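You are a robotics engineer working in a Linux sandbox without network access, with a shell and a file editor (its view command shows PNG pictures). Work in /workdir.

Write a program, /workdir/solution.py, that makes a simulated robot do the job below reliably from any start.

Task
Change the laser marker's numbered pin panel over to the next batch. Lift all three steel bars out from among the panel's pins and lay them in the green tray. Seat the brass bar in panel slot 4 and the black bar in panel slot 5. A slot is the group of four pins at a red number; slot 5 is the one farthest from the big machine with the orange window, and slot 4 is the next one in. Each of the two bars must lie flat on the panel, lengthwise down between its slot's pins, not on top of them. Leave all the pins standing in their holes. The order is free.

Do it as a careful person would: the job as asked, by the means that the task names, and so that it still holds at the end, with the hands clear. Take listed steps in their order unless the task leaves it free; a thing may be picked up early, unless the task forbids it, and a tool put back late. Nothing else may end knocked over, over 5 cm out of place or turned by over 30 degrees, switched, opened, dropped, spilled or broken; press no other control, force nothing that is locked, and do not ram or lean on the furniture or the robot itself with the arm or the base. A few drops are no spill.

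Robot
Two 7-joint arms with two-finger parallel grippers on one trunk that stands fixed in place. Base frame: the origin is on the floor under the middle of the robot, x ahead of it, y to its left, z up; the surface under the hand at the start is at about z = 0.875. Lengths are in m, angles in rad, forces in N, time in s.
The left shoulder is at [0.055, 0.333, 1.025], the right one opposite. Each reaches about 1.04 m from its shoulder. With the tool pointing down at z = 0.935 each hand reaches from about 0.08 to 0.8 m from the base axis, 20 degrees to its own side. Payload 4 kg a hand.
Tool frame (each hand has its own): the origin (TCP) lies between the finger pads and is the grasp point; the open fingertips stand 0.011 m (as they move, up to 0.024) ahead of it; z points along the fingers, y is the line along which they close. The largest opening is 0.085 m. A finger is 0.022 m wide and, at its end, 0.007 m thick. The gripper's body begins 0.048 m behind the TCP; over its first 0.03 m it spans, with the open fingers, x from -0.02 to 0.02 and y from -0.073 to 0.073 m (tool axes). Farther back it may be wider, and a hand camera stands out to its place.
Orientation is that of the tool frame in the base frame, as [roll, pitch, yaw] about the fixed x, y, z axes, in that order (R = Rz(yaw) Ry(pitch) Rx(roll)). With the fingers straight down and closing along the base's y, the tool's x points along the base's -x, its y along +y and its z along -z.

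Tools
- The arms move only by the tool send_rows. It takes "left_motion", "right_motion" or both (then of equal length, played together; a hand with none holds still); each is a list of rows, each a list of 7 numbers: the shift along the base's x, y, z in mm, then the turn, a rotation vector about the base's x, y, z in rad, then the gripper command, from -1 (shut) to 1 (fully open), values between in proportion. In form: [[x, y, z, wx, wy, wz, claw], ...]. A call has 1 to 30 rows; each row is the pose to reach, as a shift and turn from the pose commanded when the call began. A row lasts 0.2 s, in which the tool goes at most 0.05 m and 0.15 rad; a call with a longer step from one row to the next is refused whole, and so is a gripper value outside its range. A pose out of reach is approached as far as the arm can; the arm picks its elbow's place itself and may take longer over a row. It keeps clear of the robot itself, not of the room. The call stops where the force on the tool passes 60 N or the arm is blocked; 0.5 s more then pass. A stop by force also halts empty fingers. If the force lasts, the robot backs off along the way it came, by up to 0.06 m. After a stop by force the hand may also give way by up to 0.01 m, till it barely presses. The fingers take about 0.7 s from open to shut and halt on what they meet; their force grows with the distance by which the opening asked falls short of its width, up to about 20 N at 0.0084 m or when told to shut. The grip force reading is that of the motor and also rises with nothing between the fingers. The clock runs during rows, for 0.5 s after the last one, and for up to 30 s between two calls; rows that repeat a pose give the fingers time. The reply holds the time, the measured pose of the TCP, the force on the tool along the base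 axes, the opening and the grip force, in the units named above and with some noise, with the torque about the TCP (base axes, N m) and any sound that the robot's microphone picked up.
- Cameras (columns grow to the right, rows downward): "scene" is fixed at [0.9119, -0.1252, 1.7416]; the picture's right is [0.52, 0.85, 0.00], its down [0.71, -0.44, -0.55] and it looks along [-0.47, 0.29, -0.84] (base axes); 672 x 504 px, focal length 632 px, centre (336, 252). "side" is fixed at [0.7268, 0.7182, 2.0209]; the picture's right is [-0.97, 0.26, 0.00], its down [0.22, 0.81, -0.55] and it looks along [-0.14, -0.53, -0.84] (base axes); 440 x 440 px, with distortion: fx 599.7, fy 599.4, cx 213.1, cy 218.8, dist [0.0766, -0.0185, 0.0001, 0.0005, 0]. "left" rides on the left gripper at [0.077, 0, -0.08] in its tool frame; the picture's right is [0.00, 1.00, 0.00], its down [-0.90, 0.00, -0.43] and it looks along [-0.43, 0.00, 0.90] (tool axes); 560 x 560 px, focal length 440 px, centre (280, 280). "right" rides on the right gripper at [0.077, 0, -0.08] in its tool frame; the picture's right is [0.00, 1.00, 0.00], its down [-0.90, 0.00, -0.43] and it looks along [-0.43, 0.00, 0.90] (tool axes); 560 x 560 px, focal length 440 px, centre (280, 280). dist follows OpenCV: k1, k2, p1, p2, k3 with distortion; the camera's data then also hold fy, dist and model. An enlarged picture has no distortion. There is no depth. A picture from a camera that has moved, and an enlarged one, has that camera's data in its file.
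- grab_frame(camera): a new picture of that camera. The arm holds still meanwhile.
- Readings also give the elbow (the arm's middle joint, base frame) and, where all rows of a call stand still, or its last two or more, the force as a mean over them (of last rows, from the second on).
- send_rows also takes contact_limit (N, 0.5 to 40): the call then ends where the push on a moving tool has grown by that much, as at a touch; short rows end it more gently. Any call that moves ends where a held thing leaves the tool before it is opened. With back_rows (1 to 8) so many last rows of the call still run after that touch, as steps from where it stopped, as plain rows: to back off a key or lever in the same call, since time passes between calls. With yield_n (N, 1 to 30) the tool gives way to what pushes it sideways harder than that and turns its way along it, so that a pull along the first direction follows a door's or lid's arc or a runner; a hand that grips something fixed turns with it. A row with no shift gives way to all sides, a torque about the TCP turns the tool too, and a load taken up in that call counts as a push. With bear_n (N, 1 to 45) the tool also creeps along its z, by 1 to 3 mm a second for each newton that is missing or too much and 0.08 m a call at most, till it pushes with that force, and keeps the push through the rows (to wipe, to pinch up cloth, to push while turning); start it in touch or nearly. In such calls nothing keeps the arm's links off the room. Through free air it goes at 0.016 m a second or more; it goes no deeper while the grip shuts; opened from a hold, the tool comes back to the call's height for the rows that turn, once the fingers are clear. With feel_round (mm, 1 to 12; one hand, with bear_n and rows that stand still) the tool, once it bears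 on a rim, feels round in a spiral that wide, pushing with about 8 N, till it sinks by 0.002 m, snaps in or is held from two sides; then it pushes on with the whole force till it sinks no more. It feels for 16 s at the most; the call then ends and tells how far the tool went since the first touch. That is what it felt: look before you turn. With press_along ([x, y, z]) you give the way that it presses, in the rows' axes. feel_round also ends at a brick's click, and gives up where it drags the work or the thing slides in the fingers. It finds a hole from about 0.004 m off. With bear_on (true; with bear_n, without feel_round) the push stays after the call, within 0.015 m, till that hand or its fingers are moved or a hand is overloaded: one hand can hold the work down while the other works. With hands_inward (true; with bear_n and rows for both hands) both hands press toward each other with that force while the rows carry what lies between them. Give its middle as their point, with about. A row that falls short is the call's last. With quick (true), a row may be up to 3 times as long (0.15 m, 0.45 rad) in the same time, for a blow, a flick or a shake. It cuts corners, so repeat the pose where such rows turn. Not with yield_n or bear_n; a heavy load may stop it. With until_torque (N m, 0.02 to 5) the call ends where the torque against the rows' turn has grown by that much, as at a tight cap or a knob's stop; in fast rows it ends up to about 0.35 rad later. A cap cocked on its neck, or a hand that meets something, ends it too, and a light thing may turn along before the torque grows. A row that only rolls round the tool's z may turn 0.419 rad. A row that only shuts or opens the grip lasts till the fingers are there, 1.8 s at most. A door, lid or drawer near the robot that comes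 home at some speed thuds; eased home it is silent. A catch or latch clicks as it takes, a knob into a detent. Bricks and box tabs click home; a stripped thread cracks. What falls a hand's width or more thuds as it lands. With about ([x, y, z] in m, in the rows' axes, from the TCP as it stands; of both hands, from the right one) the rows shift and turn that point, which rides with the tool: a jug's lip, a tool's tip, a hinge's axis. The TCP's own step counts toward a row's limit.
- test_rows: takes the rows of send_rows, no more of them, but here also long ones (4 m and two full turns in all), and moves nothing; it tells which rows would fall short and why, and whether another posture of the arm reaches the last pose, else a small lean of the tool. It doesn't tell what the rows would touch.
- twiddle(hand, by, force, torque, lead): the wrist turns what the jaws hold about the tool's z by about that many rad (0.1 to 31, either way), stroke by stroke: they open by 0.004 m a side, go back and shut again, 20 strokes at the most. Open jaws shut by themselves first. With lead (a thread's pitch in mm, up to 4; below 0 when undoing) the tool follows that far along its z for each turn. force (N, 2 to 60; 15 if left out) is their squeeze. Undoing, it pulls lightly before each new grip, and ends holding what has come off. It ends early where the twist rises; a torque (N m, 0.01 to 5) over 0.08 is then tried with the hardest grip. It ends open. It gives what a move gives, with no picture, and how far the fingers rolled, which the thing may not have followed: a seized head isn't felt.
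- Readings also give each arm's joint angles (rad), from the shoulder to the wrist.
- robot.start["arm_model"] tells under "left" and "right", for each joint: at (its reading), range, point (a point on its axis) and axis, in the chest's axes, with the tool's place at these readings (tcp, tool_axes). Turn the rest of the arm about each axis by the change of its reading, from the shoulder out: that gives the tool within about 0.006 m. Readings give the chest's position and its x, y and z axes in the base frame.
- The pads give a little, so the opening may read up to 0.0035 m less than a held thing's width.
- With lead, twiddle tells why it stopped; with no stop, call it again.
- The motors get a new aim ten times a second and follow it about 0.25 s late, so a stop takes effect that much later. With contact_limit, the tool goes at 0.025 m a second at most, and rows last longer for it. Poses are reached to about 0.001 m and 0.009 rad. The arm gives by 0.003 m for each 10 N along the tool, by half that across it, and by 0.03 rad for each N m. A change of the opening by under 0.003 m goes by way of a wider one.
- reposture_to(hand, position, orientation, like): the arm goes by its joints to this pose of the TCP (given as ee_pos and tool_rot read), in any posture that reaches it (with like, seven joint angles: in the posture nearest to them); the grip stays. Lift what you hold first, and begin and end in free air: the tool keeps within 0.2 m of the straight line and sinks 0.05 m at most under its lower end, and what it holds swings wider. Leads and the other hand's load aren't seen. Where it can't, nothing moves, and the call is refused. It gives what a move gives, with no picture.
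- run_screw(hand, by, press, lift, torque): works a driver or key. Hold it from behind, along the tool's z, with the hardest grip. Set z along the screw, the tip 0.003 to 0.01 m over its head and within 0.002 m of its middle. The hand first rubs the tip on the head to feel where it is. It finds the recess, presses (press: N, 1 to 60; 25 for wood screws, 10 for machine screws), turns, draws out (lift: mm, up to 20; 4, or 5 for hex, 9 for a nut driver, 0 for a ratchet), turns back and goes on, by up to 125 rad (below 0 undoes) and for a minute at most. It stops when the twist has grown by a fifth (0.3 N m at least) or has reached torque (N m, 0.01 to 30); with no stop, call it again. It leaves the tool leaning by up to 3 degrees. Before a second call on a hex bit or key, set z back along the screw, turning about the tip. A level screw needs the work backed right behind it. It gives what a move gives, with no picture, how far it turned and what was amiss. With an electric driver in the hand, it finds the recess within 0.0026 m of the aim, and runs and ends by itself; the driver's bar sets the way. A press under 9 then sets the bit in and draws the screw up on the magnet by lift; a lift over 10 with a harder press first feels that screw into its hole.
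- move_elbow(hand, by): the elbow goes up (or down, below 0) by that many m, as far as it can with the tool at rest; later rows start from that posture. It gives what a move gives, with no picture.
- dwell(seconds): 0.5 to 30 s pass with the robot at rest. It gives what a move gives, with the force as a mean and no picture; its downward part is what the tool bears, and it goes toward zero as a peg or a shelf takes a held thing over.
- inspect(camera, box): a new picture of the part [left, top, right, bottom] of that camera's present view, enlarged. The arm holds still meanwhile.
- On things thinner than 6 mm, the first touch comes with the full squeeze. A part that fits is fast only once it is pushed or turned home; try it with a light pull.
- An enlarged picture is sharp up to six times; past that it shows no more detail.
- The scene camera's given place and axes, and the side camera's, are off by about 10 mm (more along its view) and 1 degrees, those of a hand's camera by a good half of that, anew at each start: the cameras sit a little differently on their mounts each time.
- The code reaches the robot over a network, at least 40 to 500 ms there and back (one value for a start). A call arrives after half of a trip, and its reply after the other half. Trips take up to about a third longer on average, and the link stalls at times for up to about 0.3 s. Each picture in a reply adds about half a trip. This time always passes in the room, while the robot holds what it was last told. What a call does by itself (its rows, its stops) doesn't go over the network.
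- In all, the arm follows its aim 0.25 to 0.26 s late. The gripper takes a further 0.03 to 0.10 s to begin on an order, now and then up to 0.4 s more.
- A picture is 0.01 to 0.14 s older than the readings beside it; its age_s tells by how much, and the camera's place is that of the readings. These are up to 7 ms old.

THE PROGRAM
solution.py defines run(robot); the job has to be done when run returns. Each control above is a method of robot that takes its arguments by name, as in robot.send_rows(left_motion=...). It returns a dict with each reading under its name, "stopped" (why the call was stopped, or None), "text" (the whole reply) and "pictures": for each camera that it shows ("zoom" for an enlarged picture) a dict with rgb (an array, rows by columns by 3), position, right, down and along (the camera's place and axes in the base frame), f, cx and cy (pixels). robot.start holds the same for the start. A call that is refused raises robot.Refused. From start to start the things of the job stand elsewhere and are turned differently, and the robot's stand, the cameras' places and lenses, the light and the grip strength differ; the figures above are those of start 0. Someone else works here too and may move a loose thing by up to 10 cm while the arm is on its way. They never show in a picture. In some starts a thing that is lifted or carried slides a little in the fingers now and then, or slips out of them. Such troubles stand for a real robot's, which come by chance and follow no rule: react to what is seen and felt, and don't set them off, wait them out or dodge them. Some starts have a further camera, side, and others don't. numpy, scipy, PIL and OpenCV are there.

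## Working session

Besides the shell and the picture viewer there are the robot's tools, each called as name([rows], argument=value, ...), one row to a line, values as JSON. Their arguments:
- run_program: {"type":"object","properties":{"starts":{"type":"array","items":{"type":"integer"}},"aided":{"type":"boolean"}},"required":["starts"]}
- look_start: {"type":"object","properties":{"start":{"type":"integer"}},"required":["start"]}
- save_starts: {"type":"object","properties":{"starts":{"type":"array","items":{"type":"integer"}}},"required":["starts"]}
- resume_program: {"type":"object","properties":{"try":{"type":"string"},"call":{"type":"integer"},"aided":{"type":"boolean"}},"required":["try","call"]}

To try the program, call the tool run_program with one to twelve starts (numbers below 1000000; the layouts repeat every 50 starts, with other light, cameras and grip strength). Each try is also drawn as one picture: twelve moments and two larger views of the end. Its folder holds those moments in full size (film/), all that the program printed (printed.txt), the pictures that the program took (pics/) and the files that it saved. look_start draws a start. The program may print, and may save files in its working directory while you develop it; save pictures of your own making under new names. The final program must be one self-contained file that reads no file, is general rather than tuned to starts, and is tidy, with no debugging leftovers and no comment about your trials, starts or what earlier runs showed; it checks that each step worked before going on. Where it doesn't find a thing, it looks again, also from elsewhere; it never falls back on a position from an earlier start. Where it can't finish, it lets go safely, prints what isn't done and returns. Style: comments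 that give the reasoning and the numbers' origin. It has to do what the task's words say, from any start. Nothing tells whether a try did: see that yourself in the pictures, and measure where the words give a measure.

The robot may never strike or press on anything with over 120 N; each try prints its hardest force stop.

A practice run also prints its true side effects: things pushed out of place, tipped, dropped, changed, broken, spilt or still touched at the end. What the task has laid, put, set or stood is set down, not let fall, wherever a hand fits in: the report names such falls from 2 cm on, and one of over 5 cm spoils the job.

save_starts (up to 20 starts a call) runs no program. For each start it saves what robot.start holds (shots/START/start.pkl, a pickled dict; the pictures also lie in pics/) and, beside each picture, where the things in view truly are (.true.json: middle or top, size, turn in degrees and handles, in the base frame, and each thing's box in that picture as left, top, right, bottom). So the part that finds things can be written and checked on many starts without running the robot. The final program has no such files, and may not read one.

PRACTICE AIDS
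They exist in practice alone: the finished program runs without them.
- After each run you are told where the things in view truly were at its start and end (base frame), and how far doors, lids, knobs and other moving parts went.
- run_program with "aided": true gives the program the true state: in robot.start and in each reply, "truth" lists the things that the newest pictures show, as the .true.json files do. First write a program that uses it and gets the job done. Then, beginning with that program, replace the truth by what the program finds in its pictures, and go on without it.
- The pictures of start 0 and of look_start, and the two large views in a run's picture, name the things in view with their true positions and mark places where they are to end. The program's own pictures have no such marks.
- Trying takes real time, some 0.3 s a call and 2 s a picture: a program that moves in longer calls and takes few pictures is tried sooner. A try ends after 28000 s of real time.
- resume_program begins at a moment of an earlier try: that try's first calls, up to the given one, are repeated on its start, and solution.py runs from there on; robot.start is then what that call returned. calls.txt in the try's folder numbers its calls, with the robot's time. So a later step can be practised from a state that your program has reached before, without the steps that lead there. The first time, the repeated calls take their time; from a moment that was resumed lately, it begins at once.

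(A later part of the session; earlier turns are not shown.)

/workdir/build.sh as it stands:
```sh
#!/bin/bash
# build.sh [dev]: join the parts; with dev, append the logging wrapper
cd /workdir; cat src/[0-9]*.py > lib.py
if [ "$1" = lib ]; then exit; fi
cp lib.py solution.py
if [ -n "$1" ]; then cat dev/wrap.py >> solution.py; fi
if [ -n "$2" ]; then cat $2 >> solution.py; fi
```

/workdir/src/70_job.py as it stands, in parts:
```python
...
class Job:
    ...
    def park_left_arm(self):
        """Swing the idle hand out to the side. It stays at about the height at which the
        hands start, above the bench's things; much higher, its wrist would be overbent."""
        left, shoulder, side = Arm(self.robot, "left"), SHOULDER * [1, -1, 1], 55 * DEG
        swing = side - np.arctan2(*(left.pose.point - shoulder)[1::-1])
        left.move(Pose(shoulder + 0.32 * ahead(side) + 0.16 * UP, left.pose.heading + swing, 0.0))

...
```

run_program(starts=[67,116,106,17,109,9], aided=true)

```text
start 67: the program ran to its end; ended at 11 s after 3 calls; force stops 0; side effects: none; picture: runs/020_start67/film.png
truly, at the start (base frame, m): steel bar middle [0.69, 0.215, 0.965], turned 135.0 degrees; done tray top [0.358, -0.045, 0.88], turned -42.0 degrees; brass bar middle [0.474, 0.049, 0.878], turned 135.0 degrees; panel slot 4 top [0.687, 0.212, 0.962], turned 135.0 degrees; black aluminium bar middle [0.544, -0.021, 0.88], turned 135.0 degrees; panel slot 5 top [0.636, 0.262, 0.962], turned 135.0 degrees; steel bar middle [0.737, 0.161, 0.965], turned 135.0 degrees; steel bar middle [0.788, 0.111, 0.965], turned 135.0 degrees; locating pin middle [0.61, 0.251, 0.963], turned 135.0 degrees; marked-parts tray middle [0.358, -0.045, 0.882], turned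 -42.0 degrees; locating pin middle [0.625, 0.236, 0.963], turned 135.0 degrees; locating pin middle [0.647, 0.288, 0.963], turned 135.0 degrees; locating pin middle [0.662, 0.273, 0.963], turned 135.0 degrees; locating pin middle [0.661, 0.201, 0.963], turned 135.0 degrees; locating pin middle [0.676, 0.186, 0.963], turned 135.0 degrees; locating pin middle [0.698, 0.238, 0.963], turned 135.0 degrees
truly, at the end (base frame, m): steel bar middle [0.69, 0.215, 0.965], turned 135.0 degrees; done tray top [0.358, -0.045, 0.88], turned -42.0 degrees; brass bar middle [0.474, 0.049, 0.878], turned 135.0 degrees; panel slot 4 top [0.687, 0.212, 0.962], turned 135.0 degrees; black aluminium bar middle [0.544, -0.021, 0.88], turned 135.0 degrees; panel slot 5 top [0.636, 0.262, 0.962], turned 135.0 degrees; steel bar middle [0.737, 0.161, 0.965], turned 135.0 degrees; steel bar middle [0.788, 0.111, 0.965], turned 135.0 degrees; gauge lever middle [0.321, 0.788, 1.07], turned to -0.0 degrees (shut 0.0, open 30.0); gauge plunger middle [0.356, 0.752, 1.012], slid to -0.0 (shut 0.0, open 0.014); degreaser spray middle [0.216, 0.81, 1.01], turned -60.0 degrees; thickness gauge middle [0.339, 0.735, 0.98], turned 135.0 degrees; locating pin middle [0.676, 0.186, 0.963], turned 135.0 degrees; locating pin middle [0.661, 0.201, 0.963], turned 135.0 degrees; locating pin middle [0.711, 0.15, 0.963], turned 135.0 degrees; locating pin middle [0.625, 0.236, 0.963], turned 135.0 degrees
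truly, parts that move: gauge lever turns from 0 (shut) to 30 (open) degrees: -0 at the start, -0 to -0 on the way, -0 at the end; gauge plunger slides from 0 (shut) to 14 (open) mm: -0 at the start, -0 to -0 on the way, -0 at the end; parts scale tare button slides from 0 (shut) to 2 (open) mm: -0 at the start, -0 to -0 on the way, -0 at the end
left [0.237 0.58  1.209] [ 0.96 -0.47  1.16  1.36  0.47  1.94  2.39]
right [0.503 0.016 1.265] [ 1.01  0.07  0.38  1.38 -0.05  0.91  0.04]
Not done: the panel was not found, and nothing was moved.

start 116: the program ran to its end; ended at 11 s after 3 calls; force stops 0; side effects: none; picture: runs/020_start116/film.png
truly, at the start (base frame, m): steel bar middle [0.725, 0.25, 0.965], turned 135.0 degrees; done tray top [0.394, -0.005, 0.879], turned 80.0 degrees; brass bar middle [0.509, 0.085, 0.878], turned 135.0 degrees; panel slot 4 top [0.722, 0.247, 0.962], turned 135.0 degrees; black aluminium bar middle [0.58, 0.014, 0.88], turned 135.0 degrees; panel slot 5 top [0.672, 0.298, 0.962], turned 135.0 degrees; steel bar middle [0.773, 0.196, 0.965], turned 135.0 degrees; steel bar middle [0.823, 0.146, 0.965], turned 135.0 degrees; locating pin middle [0.646, 0.287, 0.963], turned 135.0 degrees; locating pin middle [0.661, 0.272, 0.963], turned 135.0 degrees; marked-parts tray middle [0.394, -0.005, 0.881], turned 80.0 degrees; locating pin middle [0.683, 0.324, 0.963], turned 135.0 degrees; locating pin middle [0.696, 0.236, 0.963], turned 135.0 degrees; locating pin middle [0.698, 0.309, 0.963], turned 135.0 degrees; locating pin middle [0.711, 0.221, 0.963], turned 135.0 degrees; locating pin middle [0.733, 0.273, 0.963], turned 135.0 degrees
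truly, at the end (base frame, m): steel bar middle [0.725, 0.25, 0.965], turned 135.0 degrees; done tray top [0.394, -0.005, 0.879], turned 80.0 degrees; brass bar middle [0.509, 0.085, 0.878], turned 135.0 degrees; panel slot 4 top [0.722, 0.247, 0.962], turned 135.0 degrees; black aluminium bar middle [0.58, 0.014, 0.88], turned 135.0 degrees; panel slot 5 top [0.672, 0.298, 0.962], turned 135.0 degrees; steel bar middle [0.773, 0.196, 0.965], turned 135.0 degrees; steel bar middle [0.823, 0.146, 0.965], turned 135.0 degrees; degreaser spray middle [0.251, 0.845, 1.01], turned -60.0 degrees; thickness gauge middle [0.375, 0.771, 0.98], turned 135.0 degrees; marked-parts tray middle [0.394, -0.005, 0.881], turned 80.0 degrees; locating pin middle [0.711, 0.221, 0.963], turned 135.0 degrees; locating pin middle [0.696, 0.236, 0.963], turned 135.0 degrees; locating pin middle [0.747, 0.186, 0.963], turned 135.0 degrees; locating pin middle [0.661, 0.272, 0.963], turned 135.0 degrees; locating pin middle [0.762, 0.17, 0.963], turned 135.0 degrees
truly, parts that move: gauge plunger slides from 0 (shut) to 14 (open) mm: -0 at the start, -0 to -0 on the way, -0 at the end
left [0.239 0.582 1.21 ] [-2.07  0.45 -1.84  1.3   0.47  1.93  2.31]
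right [0.503 0.017 1.265] [ 0.98  0.07  0.35  1.39 -0.05  0.9   0.04]
Not done: the panel was not found, and nothing was moved.

start 106: the program ran to its end; ended at 10 s after 3 calls; force stops 0; side effects: none; picture: runs/020_start106/film.png
truly, at the start (base frame, m): steel bar middle [0.725, 0.179, 0.965], turned 135.0 degrees; done tray top [0.418, -0.086, 0.88], turned -48.0 degrees; brass bar middle [0.509, 0.014, 0.878], turned 135.0 degrees; panel slot 4 top [0.722, 0.176, 0.962], turned 135.0 degrees; black aluminium bar middle [0.566, -0.056, 0.88], turned 57.0 degrees; panel slot 5 top [0.672, 0.227, 0.962], turned 135.0 degrees; steel bar middle [0.773, 0.126, 0.965], turned 135.0 degrees; steel bar middle [0.823, 0.075, 0.965], turned 135.0 degrees; gauge plunger middle [0.392, 0.717, 1.012], slid to -0.0 (shut 0.0, open 0.014); degreaser spray middle [0.251, 0.774, 1.01], turned -60.0 degrees; thickness gauge middle [0.375, 0.7, 0.98], turned 135.0 degrees; marked-parts tray middle [0.418, -0.086, 0.882], turned -48.0 degrees; glass cleaner spray middle [0.191, 0.884, 1.01], turned -75.0 degrees; parts scale middle [0.53, 0.573, 0.884], turned 135.0 degrees; parts scale tare button middle [0.552, 0.672, 0.894], slid to -0.0 (shut 0.0, open 0.002); rubber stamp middle [0.523, 0.778, 0.914], turned 135.0 degrees
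truly, at the end (base frame, m): steel bar middle [0.725, 0.179, 0.965], turned 135.0 degrees; done tray top [0.418, -0.086, 0.88], turned -48.0 degrees; brass bar middle [0.509, 0.014, 0.878], turned 135.0 degrees; panel slot 4 top [0.722, 0.176, 0.962], turned 135.0 degrees; black aluminium bar middle [0.566, -0.056, 0.88], turned 57.0 degrees; panel slot 5 top [0.672, 0.227, 0.962], turned 135.0 degrees; steel bar middle [0.773, 0.126, 0.965], turned 135.0 degrees; steel bar middle [0.823, 0.075, 0.965], turned 135.0 degrees; gauge plunger middle [0.392, 0.717, 1.012], slid to -0.0 (shut 0.0, open 0.014); degreaser spray middle [0.251, 0.774, 1.01], turned -60.0 degrees; thickness gauge middle [0.375, 0.7, 0.98], turned 135.0 degrees; glass cleaner spray middle [0.191, 0.884, 1.01], turned -75.0 degrees; locating pin middle [0.661, 0.201, 0.963], turned 135.0 degrees; locating pin middle [0.696, 0.165, 0.963], turned 135.0 degrees; locating pin middle [0.646, 0.216, 0.963], turned 135.0 degrees; locating pin middle [0.711, 0.15, 0.963], turned 135.0 degrees
truly, parts that move: gauge plunger slides from 0 (shut) to 14 (open) mm: -0 at the start, -0 to -0 on the way, -0 at the end; parts scale tare button slides from 0 (shut) to 2 (open) mm: -0 at the start, -0 to -0 on the way, -0 at the end
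left [0.234 0.59  1.209] [-0.74  0.    0.26  1.33 -0.    1.8  -2.28]
right [0.505 0.016 1.265] [ 0.41  0.09 -0.28  1.36  0.05  0.91 -0.04]
Not done: the panel was not found, and nothing was moved.

start 17: the program ran to its end; ended at 11 s after 3 calls; force stops 0; side effects: none; picture: runs/020_start17/film.png
truly, at the start (base frame, m): steel bar middle [0.69, 0.215, 0.965], turned 135.0 degrees; done tray top [0.358, -0.045, 0.88], turned -42.0 degrees; brass bar middle [0.474, 0.049, 0.878], turned 135.0 degrees; panel slot 4 top [0.687, 0.212, 0.962], turned 135.0 degrees; black aluminium bar middle [0.544, -0.021, 0.88], turned 135.0 degrees; panel slot 5 top [0.636, 0.262, 0.962], turned 135.0 degrees; steel bar middle [0.737, 0.161, 0.965], turned 135.0 degrees; steel bar middle [0.788, 0.111, 0.965], turned 135.0 degrees; marked-parts tray middle [0.358, -0.045, 0.882], turned -42.0 degrees; locating pin middle [0.61, 0.251, 0.963], turned 135.0 degrees; locating pin middle [0.625, 0.236, 0.963], turned 135.0 degrees; locating pin middle [0.647, 0.288, 0.963], turned 135.0 degrees; locating pin middle [0.662, 0.273, 0.963], turned 135.0 degrees; locating pin middle [0.661, 0.201, 0.963], turned 135.0 degrees; locating pin middle [0.676, 0.186, 0.963], turned 135.0 degrees; locating pin middle [0.711, 0.15, 0.963], turned 135.0 degrees
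truly, at the end (base frame, m): steel bar middle [0.69, 0.215, 0.965], turned 135.0 degrees; done tray top [0.358, -0.045, 0.88], turned -42.0 degrees; brass bar middle [0.474, 0.049, 0.878], turned 135.0 degrees; panel slot 4 top [0.687, 0.212, 0.962], turned 135.0 degrees; black aluminium bar middle [0.544, -0.021, 0.88], turned 135.0 degrees; panel slot 5 top [0.636, 0.262, 0.962], turned 135.0 degrees; steel bar middle [0.737, 0.161, 0.965], turned 135.0 degrees; steel bar middle [0.788, 0.111, 0.965], turned 135.0 degrees; gauge lever middle [0.321, 0.788, 1.07], turned to -0.0 degrees (shut 0.0, open 30.0); degreaser spray trigger middle [0.197, 0.841, 1.1], turned to -0.0 degrees (shut 0.0, open 20.0); gauge plunger middle [0.356, 0.752, 1.012], slid to -0.0 (shut 0.0, open 0.014); degreaser spray middle [0.216, 0.81, 1.01], turned -60.0 degrees; thickness gauge middle [0.339, 0.735, 0.98], turned 135.0 degrees; locating pin middle [0.676, 0.186, 0.963], turned 135.0 degrees; locating pin middle [0.661, 0.201, 0.963], turned 135.0 degrees; locating pin middle [0.711, 0.15, 0.963], turned 135.0 degrees
truly, parts that move: gauge lever turns from 0 (shut) to 30 (open) degrees: -0 at the start, -0 to -0 on the way, -0 at the end; degreaser spray trigger turns from 0 (shut) to 20 (open) degrees: -0 at the start, -0 to -0 on the way, -0 at the end; gauge plunger slides from 0 (shut) to 14 (open) mm: -0 at the start, -0 to -0 on the way, -0 at the end
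left [0.239 0.582 1.211] [-0.36 -0.01  0.6   1.34  0.    1.81  2.95]
right [0.503 0.016 1.264] [ 0.88  0.07  0.25  1.39 -0.05  0.9   0.05]
Not done: the panel was not found, and nothing was moved.

start 109: the program ran to its end; ended at 13 s after 3 calls; force stops 0; side effects: none; picture: runs/020_start109/film.png
truly, at the start (base frame, m): steel bar middle [0.69, 0.215, 0.965], turned 135.0 degrees; done tray top [0.355, -0.078, 0.88], turned -175.0 degrees; brass bar middle [0.474, 0.049, 0.878], turned 135.0 degrees; panel slot 4 top [0.687, 0.212, 0.962], turned 135.0 degrees; black aluminium bar middle [0.544, -0.021, 0.88], turned 135.0 degrees; panel slot 5 top [0.636, 0.262, 0.962], turned 135.0 degrees; steel bar middle [0.737, 0.161, 0.965], turned 135.0 degrees; steel bar middle [0.788, 0.111, 0.965], turned 135.0 degrees; marked-parts tray middle [0.355, -0.078, 0.882], turned -175.0 degrees; locating pin middle [0.61, 0.251, 0.963], turned 135.0 degrees; locating pin middle [0.625, 0.236, 0.963], turned 135.0 degrees; locating pin middle [0.647, 0.288, 0.963], turned 135.0 degrees; locating pin middle [0.661, 0.201, 0.963], turned 135.0 degrees
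truly, at the end (base frame, m): steel bar middle [0.69, 0.215, 0.965], turned 135.0 degrees; done tray top [0.355, -0.078, 0.88], turned -175.0 degrees; brass bar middle [0.474, 0.049, 0.878], turned 135.0 degrees; panel slot 4 top [0.687, 0.212, 0.962], turned 135.0 degrees; black aluminium bar middle [0.544, -0.021, 0.88], turned 135.0 degrees; panel slot 5 top [0.636, 0.262, 0.962], turned 135.0 degrees; steel bar middle [0.737, 0.161, 0.965], turned 135.0 degrees; steel bar middle [0.788, 0.111, 0.965], turned 135.0 degrees; gauge lever middle [0.321, 0.788, 1.07], turned to -0.0 degrees (shut 0.0, open 30.0); degreaser spray trigger middle [0.197, 0.841, 1.1], turned to -0.0 degrees (shut 0.0, open 20.0); gauge plunger middle [0.356, 0.752, 1.012], slid to -0.0 (shut 0.0, open 0.014); degreaser spray middle [0.216, 0.81, 1.01], turned -60.0 degrees; thickness gauge middle [0.339, 0.735, 0.98], turned 135.0 degrees; locating pin middle [0.676, 0.186, 0.963], turned 135.0 degrees; locating pin middle [0.661, 0.201, 0.963], turned 135.0 degrees; locating pin middle [0.711, 0.15, 0.963], turned 135.0 degrees
truly, parts that move: gauge lever turns from 0 (shut) to 30 (open) degrees: -0 at the start, -0 to -0 on the way, -0 at the end; degreaser spray trigger turns from 0 (shut) to 20 (open) degrees: -0 at the start, -0 to -0 on the way, -0 at the end; gauge plunger slides from 0 (shut) to 14 (open) mm: -0 at the start, -0 to -0 on the way, -0 at the end
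left [0.24  0.581 1.208] [ 0.78 -0.29  1.3   1.36  0.29  1.85  2.36]
right [0.503 0.016 1.264] [ 0.9   0.07  0.27  1.39 -0.04  0.9   0.02]
Not done: the panel was not found, and nothing was moved.

start 9: the program ran to its end; ended at 11 s after 3 calls; force stops 0; side effects: none; picture: runs/020_start9/film.png
truly, at the start (base frame, m): steel bar middle [0.69, 0.215, 0.965], turned 135.0 degrees; done tray top [0.355, -0.078, 0.88], turned -175.0 degrees; brass bar middle [0.474, 0.049, 0.878], turned 135.0 degrees; panel slot 4 top [0.687, 0.212, 0.962], turned 135.0 degrees; black aluminium bar middle [0.544, -0.021, 0.88], turned 135.0 degrees; panel slot 5 top [0.636, 0.262, 0.962], turned 135.0 degrees; steel bar middle [0.737, 0.161, 0.965], turned 135.0 degrees; steel bar middle [0.788, 0.111, 0.965], turned 135.0 degrees; marked-parts tray middle [0.355, -0.078, 0.882], turned -175.0 degrees; locating pin middle [0.61, 0.251, 0.963], turned 135.0 degrees; locating pin middle [0.625, 0.236, 0.963], turned 135.0 degrees; locating pin middle [0.647, 0.288, 0.963], turned 135.0 degrees; locating pin middle [0.662, 0.273, 0.963], turned 135.0 degrees; locating pin middle [0.661, 0.201, 0.963], turned 135.0 degrees; locating pin middle [0.676, 0.186, 0.963], turned 135.0 degrees; locating pin middle [0.698, 0.238, 0.963], turned 135.0 degrees
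truly, at the end (base frame, m): steel bar middle [0.69, 0.215, 0.965], turned 135.0 degrees; done tray top [0.355, -0.078, 0.88], turned -175.0 degrees; brass bar middle [0.474, 0.049, 0.878], turned 135.0 degrees; panel slot 4 top [0.687, 0.212, 0.962], turned 135.0 degrees; black aluminium bar middle [0.544, -0.021, 0.88], turned 135.0 degrees; panel slot 5 top [0.636, 0.262, 0.962], turned 135.0 degrees; steel bar middle [0.737, 0.161, 0.965], turned 135.0 degrees; steel bar middle [0.788, 0.111, 0.965], turned 135.0 degrees; degreaser spray middle [0.216, 0.81, 1.01], turned -60.0 degrees; thickness gauge middle [0.339, 0.735, 0.98], turned 135.0 degrees; locating pin middle [0.676, 0.186, 0.963], turned 135.0 degrees; locating pin middle [0.661, 0.201, 0.963], turned 135.0 degrees; locating pin middle [0.711, 0.15, 0.963], turned 135.0 degrees; locating pin middle [0.625, 0.236, 0.963], turned 135.0 degrees; locating pin middle [0.727, 0.135, 0.963], turned 135.0 degrees; locating pin middle [0.61, 0.251, 0.963], turned 135.0 degrees
left [0.239 0.584 1.21 ] [ 1.   -0.5   1.15  1.35  0.5   1.96  2.35]
right [0.503 0.016 1.263] [ 0.9   0.07  0.26  1.38 -0.04  0.91  0.03]
Not done: the panel was not found, and nothing was moved.
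```

```bash
cd /workdir && sed -i 's/0.32 \* ahead(side) + 0.16 \* UP/0.32 * ahead(side) + 0.14 * UP/' src/70_job.py && ./build.sh dev
```

```text
(no output)
```

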